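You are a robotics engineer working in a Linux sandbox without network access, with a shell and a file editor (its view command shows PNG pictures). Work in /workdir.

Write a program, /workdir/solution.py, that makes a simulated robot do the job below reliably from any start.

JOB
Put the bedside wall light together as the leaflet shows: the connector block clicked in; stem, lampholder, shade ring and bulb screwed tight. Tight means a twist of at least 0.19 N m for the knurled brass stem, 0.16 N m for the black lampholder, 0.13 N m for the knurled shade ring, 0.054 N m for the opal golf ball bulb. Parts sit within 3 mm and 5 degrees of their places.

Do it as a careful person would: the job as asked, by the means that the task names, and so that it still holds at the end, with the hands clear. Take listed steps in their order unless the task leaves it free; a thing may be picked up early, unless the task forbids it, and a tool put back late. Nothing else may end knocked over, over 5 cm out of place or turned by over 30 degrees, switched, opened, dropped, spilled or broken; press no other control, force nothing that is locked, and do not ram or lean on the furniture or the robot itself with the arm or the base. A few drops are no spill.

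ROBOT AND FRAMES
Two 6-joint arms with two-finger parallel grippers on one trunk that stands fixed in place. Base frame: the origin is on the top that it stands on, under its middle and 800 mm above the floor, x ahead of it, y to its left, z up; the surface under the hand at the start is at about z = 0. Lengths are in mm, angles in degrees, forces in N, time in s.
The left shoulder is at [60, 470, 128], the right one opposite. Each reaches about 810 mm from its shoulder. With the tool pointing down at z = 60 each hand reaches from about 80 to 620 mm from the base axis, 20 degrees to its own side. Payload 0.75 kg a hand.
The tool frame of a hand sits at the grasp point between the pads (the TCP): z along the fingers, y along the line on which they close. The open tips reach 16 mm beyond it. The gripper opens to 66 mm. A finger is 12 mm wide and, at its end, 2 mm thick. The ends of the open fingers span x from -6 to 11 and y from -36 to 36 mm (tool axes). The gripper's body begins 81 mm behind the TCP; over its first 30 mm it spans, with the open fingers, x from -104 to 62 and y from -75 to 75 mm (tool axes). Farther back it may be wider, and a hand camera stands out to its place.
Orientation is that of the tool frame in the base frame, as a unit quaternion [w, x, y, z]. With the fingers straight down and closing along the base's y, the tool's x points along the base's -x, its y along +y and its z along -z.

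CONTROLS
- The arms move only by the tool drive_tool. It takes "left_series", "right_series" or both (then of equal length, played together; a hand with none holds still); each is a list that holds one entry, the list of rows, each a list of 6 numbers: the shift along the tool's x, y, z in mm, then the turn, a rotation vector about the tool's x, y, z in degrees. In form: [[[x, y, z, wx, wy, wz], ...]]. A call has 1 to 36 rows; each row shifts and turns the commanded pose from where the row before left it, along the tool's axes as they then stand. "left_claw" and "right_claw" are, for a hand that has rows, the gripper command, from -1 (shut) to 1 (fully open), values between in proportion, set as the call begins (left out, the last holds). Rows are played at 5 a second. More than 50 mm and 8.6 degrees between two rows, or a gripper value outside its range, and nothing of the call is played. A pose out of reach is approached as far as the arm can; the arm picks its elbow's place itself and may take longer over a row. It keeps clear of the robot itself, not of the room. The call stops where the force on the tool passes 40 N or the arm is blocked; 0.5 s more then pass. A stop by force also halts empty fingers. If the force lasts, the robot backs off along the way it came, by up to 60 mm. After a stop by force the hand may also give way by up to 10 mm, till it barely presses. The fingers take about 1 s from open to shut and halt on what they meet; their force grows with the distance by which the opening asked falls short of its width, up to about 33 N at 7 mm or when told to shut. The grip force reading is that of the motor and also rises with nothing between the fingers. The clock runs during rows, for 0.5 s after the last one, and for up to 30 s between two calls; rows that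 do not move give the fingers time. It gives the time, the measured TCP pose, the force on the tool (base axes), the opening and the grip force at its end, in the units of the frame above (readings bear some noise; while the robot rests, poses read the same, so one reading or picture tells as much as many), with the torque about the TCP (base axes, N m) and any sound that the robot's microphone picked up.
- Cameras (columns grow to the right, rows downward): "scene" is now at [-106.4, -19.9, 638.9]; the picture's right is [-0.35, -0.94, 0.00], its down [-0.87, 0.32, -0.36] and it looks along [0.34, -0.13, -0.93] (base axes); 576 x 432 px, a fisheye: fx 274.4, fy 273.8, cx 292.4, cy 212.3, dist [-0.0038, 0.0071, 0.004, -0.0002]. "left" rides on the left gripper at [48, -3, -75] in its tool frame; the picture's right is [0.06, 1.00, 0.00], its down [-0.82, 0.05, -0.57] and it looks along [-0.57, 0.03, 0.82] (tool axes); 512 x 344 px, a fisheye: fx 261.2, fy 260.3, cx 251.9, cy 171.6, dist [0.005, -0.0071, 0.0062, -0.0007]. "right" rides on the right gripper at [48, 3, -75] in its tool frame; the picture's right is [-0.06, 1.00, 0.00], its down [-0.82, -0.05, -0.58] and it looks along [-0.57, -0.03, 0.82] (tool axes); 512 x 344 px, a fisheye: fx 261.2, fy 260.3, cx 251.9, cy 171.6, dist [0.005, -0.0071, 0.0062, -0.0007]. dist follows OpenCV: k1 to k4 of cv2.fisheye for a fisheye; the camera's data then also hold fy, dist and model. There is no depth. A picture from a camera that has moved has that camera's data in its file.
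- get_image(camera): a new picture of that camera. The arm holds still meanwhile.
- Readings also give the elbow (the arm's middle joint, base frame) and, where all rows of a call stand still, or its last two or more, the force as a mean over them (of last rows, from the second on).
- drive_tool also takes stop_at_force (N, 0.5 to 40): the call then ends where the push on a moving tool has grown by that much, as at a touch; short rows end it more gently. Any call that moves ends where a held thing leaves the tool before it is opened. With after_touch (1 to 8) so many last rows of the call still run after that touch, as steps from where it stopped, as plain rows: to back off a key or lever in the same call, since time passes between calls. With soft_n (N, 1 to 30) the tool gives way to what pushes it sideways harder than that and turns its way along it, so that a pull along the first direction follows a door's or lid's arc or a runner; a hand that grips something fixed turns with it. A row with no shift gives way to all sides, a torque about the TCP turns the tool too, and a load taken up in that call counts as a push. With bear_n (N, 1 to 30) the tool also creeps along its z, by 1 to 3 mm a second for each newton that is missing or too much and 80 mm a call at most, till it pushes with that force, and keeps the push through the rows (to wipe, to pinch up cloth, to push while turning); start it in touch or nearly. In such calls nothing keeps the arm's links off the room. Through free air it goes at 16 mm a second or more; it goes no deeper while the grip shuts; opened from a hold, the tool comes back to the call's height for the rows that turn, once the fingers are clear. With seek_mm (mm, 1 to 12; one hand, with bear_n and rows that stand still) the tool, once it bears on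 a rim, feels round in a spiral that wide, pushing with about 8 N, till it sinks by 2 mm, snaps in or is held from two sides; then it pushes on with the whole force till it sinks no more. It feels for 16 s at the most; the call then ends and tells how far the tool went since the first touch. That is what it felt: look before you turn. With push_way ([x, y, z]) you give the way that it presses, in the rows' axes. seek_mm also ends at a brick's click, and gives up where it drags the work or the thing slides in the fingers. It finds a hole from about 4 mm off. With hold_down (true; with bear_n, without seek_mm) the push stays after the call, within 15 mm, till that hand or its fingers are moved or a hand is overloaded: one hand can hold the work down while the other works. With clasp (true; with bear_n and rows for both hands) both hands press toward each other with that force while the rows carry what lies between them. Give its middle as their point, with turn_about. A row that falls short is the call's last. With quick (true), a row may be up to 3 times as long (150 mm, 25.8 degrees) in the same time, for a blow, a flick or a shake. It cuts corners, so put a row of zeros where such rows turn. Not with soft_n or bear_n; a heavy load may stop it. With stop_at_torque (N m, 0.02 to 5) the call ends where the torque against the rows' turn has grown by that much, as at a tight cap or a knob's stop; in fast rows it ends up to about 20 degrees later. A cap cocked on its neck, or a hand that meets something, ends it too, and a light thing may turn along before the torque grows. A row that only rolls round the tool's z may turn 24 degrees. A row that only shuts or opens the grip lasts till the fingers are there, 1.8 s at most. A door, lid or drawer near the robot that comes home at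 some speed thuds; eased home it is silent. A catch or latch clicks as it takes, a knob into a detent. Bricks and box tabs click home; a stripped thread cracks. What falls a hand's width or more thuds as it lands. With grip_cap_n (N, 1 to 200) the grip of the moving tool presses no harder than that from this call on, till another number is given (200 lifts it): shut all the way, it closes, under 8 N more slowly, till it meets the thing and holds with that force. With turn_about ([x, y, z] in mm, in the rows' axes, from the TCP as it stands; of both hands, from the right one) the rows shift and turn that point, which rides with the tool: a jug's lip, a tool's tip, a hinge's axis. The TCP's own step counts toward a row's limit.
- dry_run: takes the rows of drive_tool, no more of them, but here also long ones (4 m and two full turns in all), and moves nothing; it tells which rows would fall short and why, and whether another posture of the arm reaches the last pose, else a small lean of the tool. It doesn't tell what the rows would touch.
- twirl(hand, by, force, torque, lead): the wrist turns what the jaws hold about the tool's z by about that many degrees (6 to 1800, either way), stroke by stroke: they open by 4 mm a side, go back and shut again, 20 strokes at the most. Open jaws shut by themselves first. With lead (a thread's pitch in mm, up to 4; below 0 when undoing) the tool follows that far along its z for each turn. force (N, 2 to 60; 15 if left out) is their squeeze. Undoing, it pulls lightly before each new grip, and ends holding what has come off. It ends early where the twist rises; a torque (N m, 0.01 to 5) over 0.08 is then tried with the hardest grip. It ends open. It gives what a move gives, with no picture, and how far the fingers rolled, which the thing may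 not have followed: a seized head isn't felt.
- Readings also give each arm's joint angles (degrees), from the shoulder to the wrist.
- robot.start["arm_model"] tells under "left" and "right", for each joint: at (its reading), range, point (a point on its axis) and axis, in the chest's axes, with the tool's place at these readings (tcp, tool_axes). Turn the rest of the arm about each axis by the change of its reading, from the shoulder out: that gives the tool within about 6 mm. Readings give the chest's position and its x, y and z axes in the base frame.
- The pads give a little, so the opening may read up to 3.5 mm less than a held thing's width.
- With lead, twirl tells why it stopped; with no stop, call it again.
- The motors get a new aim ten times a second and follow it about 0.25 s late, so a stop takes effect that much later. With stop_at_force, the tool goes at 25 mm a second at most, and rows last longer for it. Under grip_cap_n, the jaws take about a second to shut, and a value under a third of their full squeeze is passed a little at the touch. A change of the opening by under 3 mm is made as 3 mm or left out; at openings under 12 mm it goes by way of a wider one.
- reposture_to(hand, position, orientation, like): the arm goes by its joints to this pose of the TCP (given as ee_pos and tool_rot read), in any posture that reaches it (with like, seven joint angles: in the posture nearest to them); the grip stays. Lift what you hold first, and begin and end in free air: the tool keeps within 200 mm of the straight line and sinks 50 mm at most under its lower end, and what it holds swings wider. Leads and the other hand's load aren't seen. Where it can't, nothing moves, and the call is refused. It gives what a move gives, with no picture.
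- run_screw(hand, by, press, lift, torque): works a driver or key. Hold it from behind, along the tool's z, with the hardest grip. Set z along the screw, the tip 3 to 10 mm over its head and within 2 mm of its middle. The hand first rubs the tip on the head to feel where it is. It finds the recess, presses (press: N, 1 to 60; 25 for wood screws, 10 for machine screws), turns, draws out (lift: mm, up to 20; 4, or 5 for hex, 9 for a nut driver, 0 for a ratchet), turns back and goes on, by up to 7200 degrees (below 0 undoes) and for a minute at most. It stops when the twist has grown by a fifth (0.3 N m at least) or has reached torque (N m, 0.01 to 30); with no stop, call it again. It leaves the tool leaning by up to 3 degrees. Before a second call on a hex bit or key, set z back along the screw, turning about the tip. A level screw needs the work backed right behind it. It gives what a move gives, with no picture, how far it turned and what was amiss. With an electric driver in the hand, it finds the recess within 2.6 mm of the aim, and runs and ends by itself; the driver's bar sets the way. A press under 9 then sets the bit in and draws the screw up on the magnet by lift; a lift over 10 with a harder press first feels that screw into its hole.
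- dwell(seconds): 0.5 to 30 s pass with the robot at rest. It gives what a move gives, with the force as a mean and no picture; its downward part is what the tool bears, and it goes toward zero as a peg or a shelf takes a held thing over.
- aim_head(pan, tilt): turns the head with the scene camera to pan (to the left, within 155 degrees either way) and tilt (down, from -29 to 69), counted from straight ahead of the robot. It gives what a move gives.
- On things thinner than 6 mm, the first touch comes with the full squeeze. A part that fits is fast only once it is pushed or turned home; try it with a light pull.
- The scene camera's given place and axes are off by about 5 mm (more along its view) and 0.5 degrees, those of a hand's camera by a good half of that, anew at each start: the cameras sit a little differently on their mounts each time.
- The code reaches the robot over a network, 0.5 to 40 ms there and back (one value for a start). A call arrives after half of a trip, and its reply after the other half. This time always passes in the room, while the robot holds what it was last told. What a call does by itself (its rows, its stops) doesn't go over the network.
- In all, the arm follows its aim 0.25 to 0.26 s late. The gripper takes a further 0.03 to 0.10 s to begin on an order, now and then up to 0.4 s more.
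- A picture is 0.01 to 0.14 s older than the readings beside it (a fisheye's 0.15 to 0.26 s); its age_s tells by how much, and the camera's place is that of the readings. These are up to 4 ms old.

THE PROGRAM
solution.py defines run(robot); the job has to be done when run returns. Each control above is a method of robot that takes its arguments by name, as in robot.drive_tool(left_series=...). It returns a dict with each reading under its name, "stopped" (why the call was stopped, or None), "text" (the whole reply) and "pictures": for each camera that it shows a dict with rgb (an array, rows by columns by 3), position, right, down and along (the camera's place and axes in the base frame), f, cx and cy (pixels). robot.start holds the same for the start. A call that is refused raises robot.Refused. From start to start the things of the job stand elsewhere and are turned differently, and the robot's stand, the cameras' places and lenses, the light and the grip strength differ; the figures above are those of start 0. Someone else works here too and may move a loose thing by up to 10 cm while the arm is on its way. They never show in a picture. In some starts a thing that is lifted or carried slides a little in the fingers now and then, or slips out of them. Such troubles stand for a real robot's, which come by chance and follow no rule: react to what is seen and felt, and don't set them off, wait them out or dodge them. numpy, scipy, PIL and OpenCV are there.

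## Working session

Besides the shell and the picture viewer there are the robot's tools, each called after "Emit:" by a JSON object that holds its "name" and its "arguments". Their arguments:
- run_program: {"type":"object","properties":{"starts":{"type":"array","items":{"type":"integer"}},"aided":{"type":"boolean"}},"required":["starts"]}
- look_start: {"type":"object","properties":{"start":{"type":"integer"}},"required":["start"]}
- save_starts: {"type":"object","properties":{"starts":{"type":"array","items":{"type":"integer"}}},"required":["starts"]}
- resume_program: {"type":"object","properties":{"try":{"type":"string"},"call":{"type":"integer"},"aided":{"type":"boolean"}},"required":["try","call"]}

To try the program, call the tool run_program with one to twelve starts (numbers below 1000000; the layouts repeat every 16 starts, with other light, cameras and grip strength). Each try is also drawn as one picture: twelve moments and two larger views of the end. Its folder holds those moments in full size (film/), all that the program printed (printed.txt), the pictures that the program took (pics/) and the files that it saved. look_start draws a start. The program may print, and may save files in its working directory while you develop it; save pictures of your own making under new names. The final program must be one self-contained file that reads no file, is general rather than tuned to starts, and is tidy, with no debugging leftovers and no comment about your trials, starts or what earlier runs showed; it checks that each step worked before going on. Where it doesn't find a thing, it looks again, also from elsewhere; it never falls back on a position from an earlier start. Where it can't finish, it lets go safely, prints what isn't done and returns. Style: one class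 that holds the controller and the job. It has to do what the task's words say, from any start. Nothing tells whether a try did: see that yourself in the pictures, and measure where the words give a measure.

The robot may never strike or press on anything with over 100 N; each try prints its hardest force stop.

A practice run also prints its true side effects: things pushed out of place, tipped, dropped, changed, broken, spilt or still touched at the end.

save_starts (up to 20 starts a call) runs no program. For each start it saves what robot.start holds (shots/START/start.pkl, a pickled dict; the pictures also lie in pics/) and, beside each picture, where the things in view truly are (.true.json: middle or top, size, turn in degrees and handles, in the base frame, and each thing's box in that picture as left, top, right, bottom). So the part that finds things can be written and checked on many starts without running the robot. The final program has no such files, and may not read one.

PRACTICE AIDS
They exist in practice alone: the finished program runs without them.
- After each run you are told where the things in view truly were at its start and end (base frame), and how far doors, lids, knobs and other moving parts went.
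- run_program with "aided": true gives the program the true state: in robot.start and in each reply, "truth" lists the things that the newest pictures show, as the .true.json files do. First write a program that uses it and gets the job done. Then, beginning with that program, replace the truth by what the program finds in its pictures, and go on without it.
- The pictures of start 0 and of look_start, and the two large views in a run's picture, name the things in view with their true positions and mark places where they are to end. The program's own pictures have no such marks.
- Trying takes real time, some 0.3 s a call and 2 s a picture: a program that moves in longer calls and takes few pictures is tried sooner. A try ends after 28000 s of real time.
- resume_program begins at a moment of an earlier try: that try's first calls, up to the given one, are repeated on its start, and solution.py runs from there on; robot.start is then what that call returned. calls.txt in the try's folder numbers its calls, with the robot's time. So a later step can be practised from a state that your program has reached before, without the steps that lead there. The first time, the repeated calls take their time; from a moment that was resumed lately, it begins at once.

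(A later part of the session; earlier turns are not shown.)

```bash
    # -------------------------------------------------------------- seeing

    def aim_head(self, pan, tilt):
        self.note(self.robot.aim_head(pan=pan, tilt=tilt))
        self.note(self.robot.dwell(seconds=.5))

    def overview(self):
        """A picture from the head, with the arms out of its way."""
        for arm in self.arms:
            self.park(arm)
        picture = develop(self.robot.get_image(camera='scene')['pictures']['scene'])
        picture.pose = self.arms[0].base @ picture.given
        for arm in self.arms:
            hide_balls(picture, arm_balls(arm, arm.q, hand_balls(66)))
        if self.scenery:
            view = inv(picture.pose)
            others = [(solids, view @ T) for solids, T in self.bodies()]
            fit = fit_edges([(picture, BENCH[:3], lambda x: view @ twist(x), others)], (6, 6, 6, .5, .5, 1), (4, 3, 2, 2))
            picture.pose = inv(twist(fit.x)) @ picture.pose
        return picture

    def snap(self, arm):
        """A picture from a hand, with the place that it was taken from."""
        picture = develop(self.robot.get_image(camera=arm.hand)['pictures'][arm.hand])
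        picture.q = backward(arm, picture.given @ inv(arm.mount))
        hide_fingers(picture, true_mount(arm), arm.opening)
        if arm.held:
            arm.held.pose = true_tool(arm, picture.q) @ arm.grip
        sight_lamp(arm, picture, self.landmarks, self.bodies() + [(FIXTURES, np.eye(4))])
        return picture

    def viewpoint(self, arm, point, distance, yaws=range(-180, 180, 30), tilts=(0, 15, 30, 45), unlike=None):
        """The handiest free posture in which the hand's camera sees the point past the fingers, or None.

        unlike is the place of an earlier view that this one is to differ from.
        """
        toward = heading(apply(arm.base, arm.shoulder) - point)
        hand, bodies, choices = hand_balls(66), self.obstacles(arm), []
        for yaw, tilt in product(yaws, tilts):
            T = turn(z=toward) @ turn(y=tilt) @ turn(z=yaw - toward) @ pose(R=DOWN)
            T[:3, 3] = point - apply(T @ arm.mount, distance * unit((0, -.35, 1)))
            q, eye = motor_angles(arm, T), apply(T, arm.mount[:3, 3])
            if slack(arm, q) > 3:
                alike = 0 if unlike is None else max(0, 45 - angle_between(eye - point, unlike - point))
                choices.append((tilt / 12 + abs(q[5] - arm.q[5]) / 70 + abs(q[3]) / 40 + alike / 4, len(choices), q, eye))
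        screens = [body for body in bodies if gap(np.r_[point, 0][None], [body]) > 18 and hasattr(body[0][0], 'edges')]
        for _, _, q, eye in sorted(choices):
            if self.clearance(arm, [q], bodies, hand) > 15 \
                    and in_sight(point[None] - eye, [(solids, shift(*-eye) @ T) for solids, T in screens])[0]:
                return q
        return None

    def look_at(self, point, distance, arm=None, **options):
        """A picture of a point from the given arm, or else from the nearest one that can take it."""
        nearest = sorted(self.arms, key=lambda a: np.linalg.norm(apply(a.base, a.shoulder) - point) + 120 * a.parked)
        for scale, arm in product((1, 1.25, 1.6), [arm] if arm else nearest):
            q = self.viewpoint(arm, np.array(point, float), scale * distance, **options)
            if q is not None:
                self.travel(arm, q)
                return self.snap(arm)
        return None

    def find_bench(self):
        """Draws the arms in, and finds the pattress on its board with the head's camera."""
        for arm in self.arms:
            demand(self.follow(arm, [np.r_[arm.q[0], arm.home[1:5], arm.q[5]]], 1.3, opening=66), 'an arm is blocked')
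        for pan, tilt in ((0, 60), (-25, 55), (25, 55), (0, 45)):
            self.aim_head(pan, tilt)
            bench = find_pattress(self.overview())
            if bench is not None:
                break
        demand(bench is not None, 'the pattress is nowhere to be seen')
        for arm in self.arms:
            arm.base = inv(bench)
        self.scenery = KEEP_OUT + [(BENCH + FIXTURES, np.eye(4))]

    def learn_arms(self):
        """Looks at the pattress from several sides, which tells how each arm differs from its readings."""
        clips = {-1: [0], 1: [0]}
        for arm in self.arms[::-1]:
            views = [(0, (15, 30, 45)), (-70, (0, 10, 20, 35)), (70, (30, 40)), (140, (10, 25, 40)), (30, (45, 35)),
                     (90, (0, 10, 20, 35)), (-30, (40, 50)), (-110, (20, 35)), (110, (45, 55)), (50, (15, 25))]
            for yaw, tilts in views:
                picture = self.look_at((0, 0, PLATE_TOP), 190, arm, yaws=[-arm.side * yaw], tilts=tilts)
                for side in clips if picture and len(arm.sightings) > 1 else ():
                    clips[side] += clip_contrast(picture, side)
                if len(arm.sightings) >= 6:
                    break
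            demand(len(arm.sightings) >= 4, f'the {arm.hand} hand can not make out the pattress')
        self.parts[0].seat[1, 3] *= max(clips, key=lambda side: np.mean(clips[side]))
        self.landmarks = BENCH[1:]

    def track_lamp(self, arm):
        """Makes sure that the arm has seen the lamp since it was last touched."""
        for yaws in (range(-180, 180, 30), (60, 90, 120), (-60, -90, -120), (-30, 0, 30)):
            if not arm.sighted:
                self.look_at((0, 55 * arm.side, 32), 170, arm, yaws=yaws, tilts=(15, 30, 45, 60))
            if arm.sighted:
                return
            loosen(arm, 2.5)
        raise RuntimeError('the pattress can not be made out')

    def touched(self):
        for arm in self.arms:
            if arm.sighted:
                loosen(arm, 1.5)

    def ground(self, x, y):
        """The height of what a thing at x, y would lie on."""
        if self.parts[1].fitted and abs(x) < 28 and abs(y) < 60:
            return COVER_TOP
        return PLATE_TOP if abs(x) < 42 and abs(y) < 77 else MAT_TOP * on_board(x, y)

    def search(self, picture, part, near=None, settled=None):
        """Where a picture seems to show a part; settled are the parts whose poses are to be trusted."""
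        settled = [p for p in (self.parts if settled is None else settled) if p is not part and p.pose is not None]
        known = [NIPPLE.skin(1.5)] + [apply(p.pose, p.skin) for p in settled if p.colour is part.colour]
        others = [(p.solids, p.pose) for p in settled] + [([PATTRESS], np.eye(4))]
        return search(picture, part, np.vstack(known), others, self.ground, near)

    def survey(self):
        """Looks where the loose parts lie; one that doesn't show keeps the place where it was last seen."""
        picture, settled = self.overview(), [part for part in self.parts if part.fitted]
        for large in (True, False):
            loose = [part for part in self.parts if not part.fitted and (part.radius > 50) == large]
            finds = [(fit, part) for part in loose for fit in self.search(picture, part, settled=settled)]
            for part in loose:
                part.leads = []
            for fit, part in sorted(finds, key=lambda find: -find[0].score):
                middle = apply(fit.pose, part.middle)
                if fit.score > .35 and all(np.linalg.norm(middle - apply(p.pose, p.middle)) > 22 for p in settled):
                    part.leads.append(middle)
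                    if len(part.leads) == 1 and fit.score > .56:
                        part.pose = fit.pose
                        settled.append(part)

    def fit_part(self, part, pictures, T, spread, reaches=(5, 3, 2, 2)):
        return fit_part(part, pictures, T, spread, self.bodies(part) + [([PATTRESS], np.eye(4))], reaches)

    def locate(self, part, near):
        """Looks for a part near a point from two sides, and measures its pose; tells whether it is there."""
        distance, pictures = 125 + part.radius, []
        for _ in range(4):
            picture = self.look_at(near, distance, unlike=pictures[-1].pose[:3, 3] if pictures else None)
            finds = self.search(picture, part, near) if picture else []
            guesses = [fit.pose for fit in finds[:2] if fit.score > .45]
            if part.pose is not None and picture and np.linalg.norm(apply(part.pose, part.middle) - near) < 20:
                guesses += [fit.pose for fit in [self.fit_part(part, [picture], part.pose, LOOSELY)] if fit.share > .5]
            if not guesses:
                return False
            pictures, near = pictures[-1:] + [picture], apply(guesses[0], part.middle)
            fit = max((self.fit_part(part, pictures, T, LOOSELY) for T in guesses), key=lambda f: f.share)
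            part.pose, near = fit.pose, apply(fit.pose, part.middle) if fit.share > .55 else near
            if len(pictures) == 2 and fit.share > .55:
                part.pose = self.steadied(part, fit.pose)
                self.measure_neighbours(part, pictures)
                return True
        return False

    def steadied(self, part, T):
        """A measured pose, made exact where the part stands on the board."""
        if tilt_of(T) < 4 and abs(T[2, 3] - MAT_TOP) < 2.5 and on_board(*T[:2, 3], 8):
            middle = apply(T, part.middle)
            return pose((*middle[:2], (T[2, 3] + MAT_TOP) / 2), swing(T[:3, 2], UP) @ T[:3, :3])
        return squared(part, T)

    def measure_neighbours(self, part, pictures):
        for other in self.parts:
            if other is not part and not other.fitted and other.pose is not None \
                    and np.linalg.norm(other.pose[:3, 3] - part.pose[:3, 3]) < part.radius + other.radius + 50:
                fit = self.fit_part(other, pictures, other.pose, (4, 4, 2, 3, 3, 8), (6, 4, 3, 2))
                if fit.share > .55 and fit.support > 25:
                    other.pose = fit.pose

    def find(self, part):
        """Finds a part: where it was left, else where the head sees it, else by going over the bench."""
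        if part.leads is None and self.locate(part, apply(part.pose, part.middle)):
            return
        self.survey()
        places = part.leads[:3] + ([] if part.pose is None else [apply(part.pose, part.middle)])
        for i, near in enumerate(places):
            if all(np.linalg.norm(near - earlier) > 40 for earlier in places[:i]) and self.locate(part, near):
                return
        part.pose = None
        for y, x in product((-470, -320, -160, 0, 160, 310), (70, -90)):
            picture = self.look_at((x, y, 20), 250)
            for fit in self.search(picture, part)[:2] if picture else ():
                if fit.score > .5 and self.locate(part, apply(fit.pose, part.middle)):
                    return
        raise RuntimeError('it is nowhere to be seen')

    def measure_held(self, arm):
        """Finds how the held part sits in the fingers."""
        part, picture = arm.held, self.snap(arm)
        picture = Record(**{**vars(picture), 'pose': true_mount(arm)})
        fit = fit_part(part, [picture], arm.grip, (.8, .4, .8, .7, 1.5, .7), (), (3, 2, 2))
        if fit.share < .8:
            slid = max((fit_part(part, [picture], nudged(part, arm.grip, np.array([x, 0, z, 0, turned, 0])),
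                                 (3, .5, 3, 1, 6, 1), (), (7, 5, 3, 2, 2))
                        for x, z, turned in ((0, 0, 0), (0, 5, 0), (4, 0, 0), (-4, 0, 0), (0, 0, 10), (0, 0, -10))),
                       key=lambda f: f.support)
            if slid.share > fit.share + .15 and slid.support > fit.support + 4:
                fit = slid
        demand(fit.share > .25 or fit.count < 12, 'it has slid in the fingers')
        arm.grip = fit.pose
        part.pose = self.tool(arm) @ arm.grip
        return fit
E
cat > src/o_handle.py <<'E'

    # ------------------------------------------------------------ planning

    def best_spin(self, arm, part, T, hold, rise, bodies):
        """How awkward it is at best to have the hand on the part at T, and the part's pose spun to suit."""
        choices, best = [], (np.inf, None)
        for spin in part.spins:
            tool, path = T @ spin @ hold.tool, []
            steps = (tool, tool @ shift(z=-BACK), shift(z=rise) @ tool, tool @ shift(z=-BACK / 2))
            for step in steps if tool[2, 2] < .1 and abs(tool[2, 1]) < .6 else ():
                q = motor_angles(arm, step)
                if slack(arm, q) < 1 or abs(q[3]) > 100 or abs(q[5]) > 165 or path and np.abs(q - path[0]).max() > 40:
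                    break
                path.append(q)
            if len(path) == len(steps):
                cramped = max(0, 15 - min(slack(arm, q) for q in path))
                cost = cramped / 4 + abs(path[0][3]) / 45 + abs(path[0][5]) / 120 + 6 * abs(tool[2, 1])
                choices.append((cost, len(choices), path, T @ spin))
        hand = hand_balls(min(hold.width + GAPE, 66))
        tips = np.r_[np.linalg.norm(hand[:, :3], axis=1) < hold.width / 2 + 26, np.zeros(10, bool)]
        for cost, _, path, spun in sorted(choices):
            if cost < best[0]:
                balls = np.array([arm_balls(arm, q, hand) for q in path])
                near, far = gap(np.vstack(balls[:, tips]), bodies, 8), gap(np.vstack(balls[:, ~tips]), bodies, 20)
                if near > 1 and far > 3:
                    best = min(best, (cost + (8 - near) / 4 + (20 - far) / 6, spun), key=lambda b: b[0])
        return best

    def narrow(self, moves, part, T, rise):
        """Those of the moves, best first, whose hold also serves with the part at T."""
        kept = []
        for move in moves:
            cost, spun = self.best_spin(move.arm, part, T, move.hold, rise, self.obstacles(move.arm, part))
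            if spun is not None:
                kept.append(Record(arm=move.arm, hold=move.hold, cost=move.cost + cost, poses=move.poses + [spun]))
        return sorted(kept, key=lambda move: move.cost)

    def free_places(self, part, rests):
        """Poses on the board with room round them, the nearest to the lamp's near side first."""
        bodies = self.bodies(part) + [(BENCH[1:] + FIXTURES, np.eye(4))]
        places = sorted(product((-105, -85, -50, 0, 50, 90), range(-300, 301, 25)),
                        key=lambda p: np.hypot(p[0] + 105, .6 * (p[1] - self.arms[0].base[1, 3])))
        for (x, y), rest in product(places, rests):
            for yaw in (90, 0, 180, 270) if any(rest) else (90,):
                T = resting(part, rest, yaw, x, y, MAT_TOP)
                balls = move_balls(T, part.balls)
                if on_board(*balls[:, :2].T, 12).all() and gap(balls, bodies) > 20:
                    yield T

    def choose_move(self, part):
        """The next move for a part: onto the lamp, or else to a place from where that can be done."""
        def moves(holds):
            return [Record(arm=arm, hold=hold, cost=hold.cost, poses=[]) for arm, hold in product(self.arms, holds)]

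        fitters = self.narrow(moves(part.holds), part, part.seat, part.entry + HOVER)
        demand(fitters, 'no hand can bring it to its seat')
        for move in self.narrow(fitters, part, part.pose, LIFT)[:1]:
            return Record(arm=move.arm, hold=move.hold, start=move.poses[1], end=move.poses[0], final=True)
        takers, found = self.narrow(moves(part.holds + part.spare), part, part.pose, LIFT)[:8], []
        demand(takers, 'no hand can take it where it lies')
        lying = [rest for rest in part.rests + part.odd if any(rest) and 180 not in rest]
        for rests, ready in (([(0, 0)] if (0, 0) in part.rests else part.rests[:1], True), (lying, False)):
            for T in islice(self.free_places(part, rests), 60):
                later = self.narrow(fitters[:4], part, T, LIFT) if ready else fitters
                for move in self.narrow(takers, part, T, LIFT)[:1] if later else ():
                    found.append((move.cost + later[0].cost, move))
                if len(found) >= 6:
                    break
            if found:
                move = min(found, key=lambda f: f[0])[1]
                return Record(arm=move.arm, hold=move.hold, start=move.poses[0], end=move.poses[1], final=False)
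        raise RuntimeError('there is no place to put it down')

    # ------------------------------------------------------------ handling

    def holding(self, arm):
        return -4 < arm.opening - arm.width < 2 and arm.opening > .8

    def check_hold(self, arm, moved=True):
        if not self.holding(arm):
            arm.held = None
            raise RuntimeError('it slipped out of the fingers')
        demand(moved, 'the hand met something')

    def confirm(self, arm, part, start):
        """Checks from close by that the part still lies at start, and gives that pose more exactly."""
        fit = self.fit_part(part, [self.snap(arm)], start, (3, 3, .6, 1, 1, 4), (6, 4, 3, 2))
        moved = np.linalg.norm(fit.x[:3])
        demand((fit.share > .4 or fit.count < 15) and moved < 6 and abs(fit.x[5]) < 8, 'it has been moved')
        part.pose = fit.pose
        return fit.pose, moved

    def pick(self, part, move):
        """Takes the part, lifts it, and measures how it sits in the fingers."""
        arm, hold, start = move.arm, move.hold, move.start
        self.travel(arm, motor_angles(arm, start @ hold.tool @ shift(z=-BACK)))
        start, _ = self.confirm(arm, part, start)
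        above = shift(z=-min(BACK, np.ptp(apply(inv(hold.tool), part.skin)[:, 2]), 24))
        for _ in range(4):
            self.settle(arm, start @ hold.tool @ above, 1.2)
            start, moved = self.confirm(arm, part, start)
            if moved < 1.5:
                break
        demand(moved < 1.5, 'it does not lie still')
        tool = start @ hold.tool
        if hold.width + GAPE < 63:
            self.spread(arm, hold.width + GAPE)
        demand(self.slide(arm, shift(z=.7) @ tool, .15), 'the fingers met something')
        demand(np.linalg.norm(self.tool(arm)[:3, 3] - tool[:3, 3]) < 3.5, 'the fingers met something')
        self.settle(arm, tool, .9, 4)
        self.shut(arm, part.squeeze)
        arm.width = hold.width
        demand(self.holding(arm), 'the fingers missed it')
        arm.held, arm.grip = part, inv(self.tool(arm)) @ start
        arm.grip = shift(y=-apply(arm.grip, inv(start)[:3] @ np.r_[tool[:3, 3], 1])[1]) @ arm.grip
        rise = max(LIFT, part.seat[2, 3] + part.entry + HOVER - start[2, 3]) if self.on_lamp(part) else LIFT
        self.check_hold(arm, self.slide(arm, shift(z=rise) @ self.tool(arm), .25))
        self.measure_held(arm)

    def carry(self, arm, T):
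        """Brings the held part near a pose, and measures it there."""
        goal = motor_angles(arm, T @ inv(arm.grip))
        demand(slack(arm, goal) > -2, 'it sits badly in the fingers')
        self.park(self.other(arm))
        self.check_hold(arm, self.follow(arm, self.route(arm, goal), .8))
        self.measure_held(arm)

    def hover(self, arm, T, within=.5):
        """Brings the held part's foot exactly to a pose."""
        self.settle(arm, T @ inv(arm.grip), within, 8, arm.grip[:3, 3])
        self.check_hold(arm)

    def lower(self, arm, T):
        """Lowers the held part toward a pose, and gives the pose that it gets to."""
        self.check_hold(arm, self.slide(arm, T @ inv(arm.grip), .1, free=False, still=2))
        arm.held.pose = self.tool(arm) @ arm.grip
        return arm.held.pose

    def release(self, arm, gape=GAPE):
        """Stops pressing, and opens the fingers."""
        self.follow(arm, [arm.q], free=False)
        self.spread(arm, min(arm.width + gape, 66))
        arm.held = None

    def withdraw(self, arm):
        """Draws the empty hand back along its fingers, or else upward."""
        for goal in (self.tool(arm) @ shift(z=-BACK), shift(z=BACK) @ self.tool(arm)):
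            if slack(arm, motor_angles(arm, goal)) > -4:
                self.slide(arm, goal)
                break
        self.spread(arm, 66)

    def put_down(self, arm, T):
        part = arm.held
        self.carry(arm, shift(z=LIFT) @ T)
        self.hover(arm, shift(z=6) @ T, 1.5)
        self.lower(arm, shift(z=-1.5) @ T)
        self.release(arm)
        self.withdraw(arm)
        part.pose, part.leads = pose(np.r_[part.pose[:2, 3], T[2, 3]], T[:3, :3]), None
E
cat > src/p_job.py <<'E'

    # ------------------------------------------------------------- fitting

    def on_lamp(self, part):
        """Whether the part is on its post or in its socket, at whatever height."""
        offset = part.pose[:3, 3] - part.seat[:3, 3]
        return np.hypot(*offset[:2]) < 6 and -4 < offset[2] < part.entry + 2 and tilt_of(part.pose) < 25

    def insert(self, arm, part, end):
        """Lowers the held part over its post or into its socket; where it lands on the rim, tries round about."""
        self.carry(arm, shift(z=part.entry + HOVER) @ end)
        bite = min(3., .45 * part.entry)
        for count, offset in enumerate(PECKS):
            over = shift(*offset, part.entry + 2.5) @ end
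            if count:
                self.check_hold(arm, self.slide(arm, shift(z=3) @ over @ inv(arm.grip), .2))
                self.measure_held(arm)
            self.hover(arm, over)
            reached = self.lower(arm, shift(z=-4.5 - bite) @ over)
            self.touched()
            if reached[2, 3] < end[2, 3] + part.entry - bite:
                return pose(np.r_[reached[:2, 3], end[2, 3]], end[:3, :3])
        raise RuntimeError('it does not go in')

    def press(self, arm, tool):
        """Presses ever harder beyond a pose of the tool; tells whether something clicked."""
        for depth in range(3, 19, 3):
            moved = self.slide(arm, shift(z=-depth) @ tool, .15, free=False, still=2)
            if self.clicked() or not moved or arm.force[2] > 34:
                break
        return self.clicked()

    def clicked(self):
        return any('snap' in sound or 'click' in sound for sound in self.sounds)

    def click_in(self, arm, part, end):
        """Presses the block home between the fingers or, failing that, with their shut tips."""
        home = self.press(arm, end @ inv(arm.grip))
        self.release(arm)
        self.withdraw(arm)
        if not home:
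            tool = pose(end[:3, 3] + 14 * UP, self.tool(arm)[:3, :3]) @ shift(-4, 0, -16.5)
            self.spread(arm, 0)
            self.settle(arm, shift(z=5) @ tool)
            home = self.press(arm, tool)
            self.withdraw(arm)
        demand(home, 'it did not click in')

    def wound_back(self, arm, tool):
        """The tool's pose, turned about the lamp's axis to where a clockwise stroke begins."""
        for _ in range(2):
            tool = turn(z=arm.sense * motor_angles(arm, tool)[5] + STROKE / 2) @ tool
        return tool

    def stroke(self, arm, part, push):
        """Turns the part clockwise as far as the wrist goes; tells whether it ran freely."""
        tool, before = self.tool(arm), arm.sense * arm.q[5]
        angles = np.linspace(0, STROKE / 2 - before, 23)[1:]
        middle = pose(part.pose[:3, 3] * (1, 1, 0))
        path = [motor_angles(arm, shift(z=-push * min(1, a / 60) - part.thread.pitch * a / 360)
                             @ middle @ turn(z=-a) @ inv(middle) @ tool) for a in angles]
        free = self.follow(arm, path, 1.4, still=2, free=False, stop_at_torque=max(.07, .6 * part.thread.tight))
        sunk = part.thread.pitch * (arm.sense * arm.q[5] - before) / 360
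        part.pose = shift(z=max(part.seat[2, 3], part.pose[2, 3] - sunk))
        self.touched()
        return free

    def tighten(self, arm, part):
        """Turns on in small steps with a firm grip; tells whether the twist got to its mark."""
        mark = 1.5 * part.thread.tight + ROLL_FRICTION
        self.shut(arm, part.squeeze)
        for _ in range(25):
            if arm.twist >= mark or arm.sense * arm.command[5] > STROKE / 2 + 8:
                break
            step = np.clip((mark - arm.twist) / ROLL_STIFFNESS, .4, 2.5)
            self.send(arm, [arm.command + np.r_[np.zeros(5), arm.sense * step]] * 3)
        return arm.twist >= mark

    def regrip(self, arm, part):
        """Turns the open hand back round a part that is on its thread, and takes it anew."""
        hold = part.thread.hold
        tool = self.wound_back(arm, shift(z=part.pose[2, 3]) @ hold.tool)
        demand(self.follow(arm, [motor_angles(arm, tool)], 1.5), 'the hand met something')
        fit = self.fit_part(part, [self.snap(arm)], part.pose, (.7, .7, 2, 1.5, 1.5, .1))
        if fit.share > .5:
            part.pose = shift(z=max(part.seat[2, 3], (part.pose[2, 3] + fit.pose[2, 3]) / 2))
        self.settle(arm, tool, .8, 4)
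        self.shut(arm, part.thread.squeeze)
        arm.width = hold.width
        demand(self.holding(arm), 'it is no longer on its thread')

    def reach_thread(self, part):
        """Brings an open hand down round a part that stands on its thread; gives that arm."""
        hold = part.thread.hold
        moves = [Record(arm=arm, hold=hold, cost=0, poses=[]) for arm in self.arms]
        moves = self.narrow(moves, part, shift(z=part.pose[2, 3]), 0)
        demand(moves, 'no hand can turn it')
        arm = moves[0].arm
        self.track_lamp(arm)
        grasp = apply(part.pose, (0, 0, apply(hold.tool, (0, 0, 5))[2]))
        tool = self.wound_back(arm, shift(z=part.pose[2, 3]) @ hold.tool)
        self.travel(arm, motor_angles(arm, shift(*grasp[:2], BACK) @ tool))
        self.spread(arm, min(hold.width + GAPE, 66))
        self.settle(arm, shift(*grasp[:2], 24) @ tool, 1.2)
        demand(self.slide(arm, shift(*grasp[:2]) @ tool, .15), 'the fingers met something')
        self.shut(arm, part.thread.squeeze)
        arm.width = hold.width
        demand(self.holding(arm), 'it is no longer on its thread')
        self.slide(arm, tool, .1, free=False)
        part.pose = shift(z=part.pose[2, 3])
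        return arm

    def screw(self, arm, part):
        """Screws the part that the hand grips down stroke by stroke, till it is tight."""
        arm.held, tight = None, False
        for count in range(int(part.entry / part.thread.pitch) + 8):
            if count:
                self.regrip(arm, part)
            tight = not self.stroke(arm, part, .7 if count else 2.5) and self.tighten(arm, part)
            self.release(arm, 12)
            if tight:
                break
        self.withdraw(arm)
        demand(tight, 'it does not get tight')

    def install(self, part, move):
        """Fits the part that the hand holds."""
        arm, end = move.arm, move.end
        turning = part.thread is not None and move.hold is part.thread.hold
        if turning:
            end = self.wound_back(arm, end @ inv(arm.grip)) @ arm.grip
        self.sounds = []
        end = self.insert(arm, part, end)
        if part is self.parts[0]:
            self.click_in(arm, part, end)
        elif turning:
            self.shut(arm, part.thread.squeeze)
            self.screw(arm, part)
        else:
            self.lower(arm, shift(z=part.entry - 8 if part.thread else -1.5) @ end)
            self.release(arm)
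            self.withdraw(arm)
        self.touched()
        return turning or part.thread is None

    def check_seat(self, part):
        """Measures from two sides how the part sits on the lamp."""
        middle, pictures = apply(part.seat, part.middle), []
        for _ in range(2):
            picture = self.look_at(middle, 135 + part.radius, tilts=(20, 35, 50),
                                   unlike=pictures[0].pose[:3, 3] if pictures else None)
            pictures += [picture] if picture else []
        demand(pictures, 'its seat can not be seen')
        fit = max((self.fit_part(part, pictures, shift(z=z) @ part.seat, (2, 2, 3, 4, 4, 4))
                   for z in (0, part.entry / 3, 2 * part.entry / 3, part.entry)), key=lambda f: f.support)
        demand(fit.share > .4, 'it is not on the lamp')
        part.pose, part.leads = fit.pose, None
        miss = untwist(inv(part.seat) @ fit.pose)
        demand(np.linalg.norm(apply(fit.pose, part.middle) - middle) < 2.7
               and np.linalg.norm(miss[3:5 if part.round else 6]) < 4.5, 'it does not sit right')

    def recover(self, move):
        """Gets the hands empty and clear after a setback; what is held goes back where it was taken."""
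        for arm in self.arms:
            if arm.held:
                try:
                    self.check_hold(arm, self.slide(arm, shift(z=arm.held.entry + HOVER) @ self.tool(arm), .2))
                    self.put_down(arm, move.start)
                except (RuntimeError, self.robot.Refused):
                    arm.held = None
            if not arm.parked and (arm.opening < 64 or self.clearance(arm, [arm.q], self.bodies(), hand_balls(66)) < 12):
                arm.width = max(arm.opening, 10)
                self.release(arm)
                self.withdraw(arm)

    def fit(self, part):
        """Gets one part onto the lamp, trying anew after setbacks."""
        setbacks, move = 0, None
        for _ in range(16):
            try:
                self.find(part)
                if part.thread and self.on_lamp(part):
                    self.screw(self.reach_thread(part), part)
                else:
                    move = self.choose_move(part)
                    if move.final:
                        self.track_lamp(move.arm)
                    self.pick(part, move)
                    if not move.final:
                        self.put_down(move.arm, move.end)
                        continue
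                    if not self.install(part, move):
                        part.leads = None
                        continue
                self.check_seat(part)
                part.fitted = True
                return
            except (RuntimeError, self.robot.Refused) as trouble:
                setbacks += 1
                print(f'{part.name}: {trouble}')
                self.recover(move)
                if setbacks == 8:
                    break
        raise RuntimeError(f'the {part.name} could not be fitted')

    def work(self):
        try:
            self.find_bench()
            self.survey()
            self.learn_arms()
            for part in self.parts:
                self.fit(part)
                print(f'{part.name}: fitted')
        except (RuntimeError, self.robot.Refused) as trouble:
            print(f'Stopped: {trouble}.')
        for arm in self.arms:
            try:
                self.park(arm)
            except (RuntimeError, self.robot.Refused) as trouble:
                print(f'The {arm.hand} arm is not parked: {trouble}.')
        undone = [part.name for part in self.parts if not part.fitted]
        print('Not done: ' + ', '.join(undone) + '.' if undone else 'The wall light is put together.')
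E
cat > src/z_run.py <<'E'


def run(robot):
    Fitter(robot).work()
E
python3 - <<'E'
p='/workdir/src/a_geom.py'; s=open(p).read()
s=s.replace("from itertools import product","from itertools import islice, product"); open(p,'w').write(s)
p='/workdir/src/e_room.py'; s=open(p).read()
s=s.replace("BACK, GAPE = 45., 16.\n","""# How far a hand stays back before a grasp, how much wider than a part it opens, how high it
# lifts a part, and how far over the lamp it brings one.
BACK, GAPE, LIFT, HOVER = 45., 16., 30., 14.

# The offsets at which a part is tried in turn till it goes in.
PECKS = [(0, 0), (0, 0)] + [(r * np.cos(a), r * np.sin(a)) for r, count in ((1.2, 5), (2.4, 7))
                            for a in np.arange(count) * 4 * np.pi / count]

# A stroke of the wrist in degrees, the wrist's own friction in N m, and its stiffness per degree.
STROKE, ROLL_FRICTION, ROLL_STIFFNESS = 330., .04, .11

# How far a loose part may be from a first guess of its pose, in mm and degrees.
LOOSELY = (5, 5, 5, 7, 7, 10)
"""); open(p,'w').write(s)
p='/workdir/src/g_search.py'; s=open(p).read()
s=s.replace("spread = (5, 5, 5, 7, 7, 10) if close","spread = LOOSELY if close")
s=s.replace('''    """How clearly two clips show on one half of the plate."""''','''    """How clearly two clips show on one half of the plate, as a list that is empty where they are hidden."""''')
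s=s.replace("            return None\n        across","            return []\n        across").replace("    return total\n","    return [total]\n")
open(p,'w').write(s)
p='/workdir/src/c_arm.py'; s=open(p).read()
s=s.replace("    return Record(hand=hand, side","    arm = Record(hand=hand, side")
a=s.index("    arm = Record(hand"); b=s.index("def forward")
s=s[:a]+'''    arm = Record(hand=hand, side=np.sign(points[1, 1]), sense=sense, limits=np.array(model['range'])[JOINTS],
                 shoulder=points[1] + start['chest position'], upper=np.linalg.norm(upper),
                 crank=np.degrees(np.arctan2(upper @ outward, upper[2])) - at[1],
                 fore=np.linalg.norm(points[4] - points[2]), length=np.linalg.norm(model['tcp'] - points[4]),
                 mount=inv(tool) @ develop(start['pictures'][hand]).given, base=np.eye(4),
                 faults=0 * FAULTS, doubt=np.diag(FAULTS ** 2), prior=(0 * FAULTS, np.diag(FAULTS ** -2)),
                 command=np.array(start[hand + '_joint angles'])[JOINTS], sightings=[], sighted=False,
                 parked=False, held=None, grip=None, width=0.)
    arm.home = backward(arm, pose((0, 280 * arm.side, 235), rot((0, 0, -107 * arm.side)) @ DOWN))
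    return arm


'''+s[b:]
open(p,'w').write(s)
E
python3 - <<'E'
exec(open('/workdir/dev/lib.py').read())
st=pickle.load(open('/workdir/shots/0/start.pkl','rb'))
for h in('left','right'):
    a=make_arm(st,h); print(a.home,slack(a,a.home),a.limits.T,a.sense,a.length,a.upper,a.fore)
print([k for k in st if k!='pictures'])
E
```

```text
[107.53 -30.38 116.98  -0.    93.39   0.53] 32.60537310252529 [[-175. -104.    2. -175. -105. -175.]
 [ 175.   70.  178.  175.  126.  175.]] -1.0 199.8200440396308 305.88188897023633 300.02321576838017
[107.52 -30.35 116.99   0.    93.36   0.52] 32.63774004769121 [[-175. -104.    2. -175. -105. -175.]
 [ 175.   70.  178.  175.  126.  175.]] 1.0 199.7076613452774 305.877442777332 300.0273320882616
['stopped', 'text', 'time', 'left_ee_pos', 'left_tool_rot', 'left_wrist_force', 'left_moment', 'left_opening', 'left_grasp_force', 'left_joint angles', 'left_elbow', 'right_ee_pos', 'right_tool_rot', 'right_wrist_force', 'right_moment', 'right_opening', 'right_grasp_force', 'right_joint angles', 'right_elbow', 'chest position', 'chest axes', 'head pan, tilt', 'arm_model']
```

```bash
cd /workdir; ls; wc -l src/*.py dev/*.py; cat b.sh
```

```text
__pycache__
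b.sh
dev
pics
runs
shots
solution.py
src
start0
    82 src/a_geom.py
   270 src/b_vision.py
   172 src/c_arm.py
   128 src/d_shapes.py
    78 src/e_room.py
    56 src/f_sight.py
   169 src/g_search.py
   126 src/m_motion.py
   208 src/n_look.py
   160 src/o_handle.py
   222 src/p_job.py
     4 src/z_run.py
    50 dev/ba1.py
    26 dev/ba2.py
    53 dev/base.py
    29 dev/base2.py
    19 dev/cal.py
    23 dev/cam.py
    20 dev/col.py
   102 dev/devbase.py
    25 dev/dims.py
    31 dev/e1.py
    32 dev/e2.py
    25 dev/e3.py
    24 dev/err1.py
    29 dev/err2.py
    33 dev/kin.py
    23 dev/lag.py
    78 dev/lib.py
    14 dev/mont.py
    25 dev/stiff.py
    18 dev/thand.py
    18 dev/tsearch.py
    15 dev/view.py
    31 dev/x1.py
    32 dev/x2.py
    23 dev/x3.py
    15 dev/x4.py
  2488 total
#!/bin/bash
# b.sh exp.py -> builds solution.py with the dev helpers and an experiment
cd /workdir; cat src/[a-y]_*.py dev/devbase.py "$@" > solution.py; python3 -m py_compile solution.py
```

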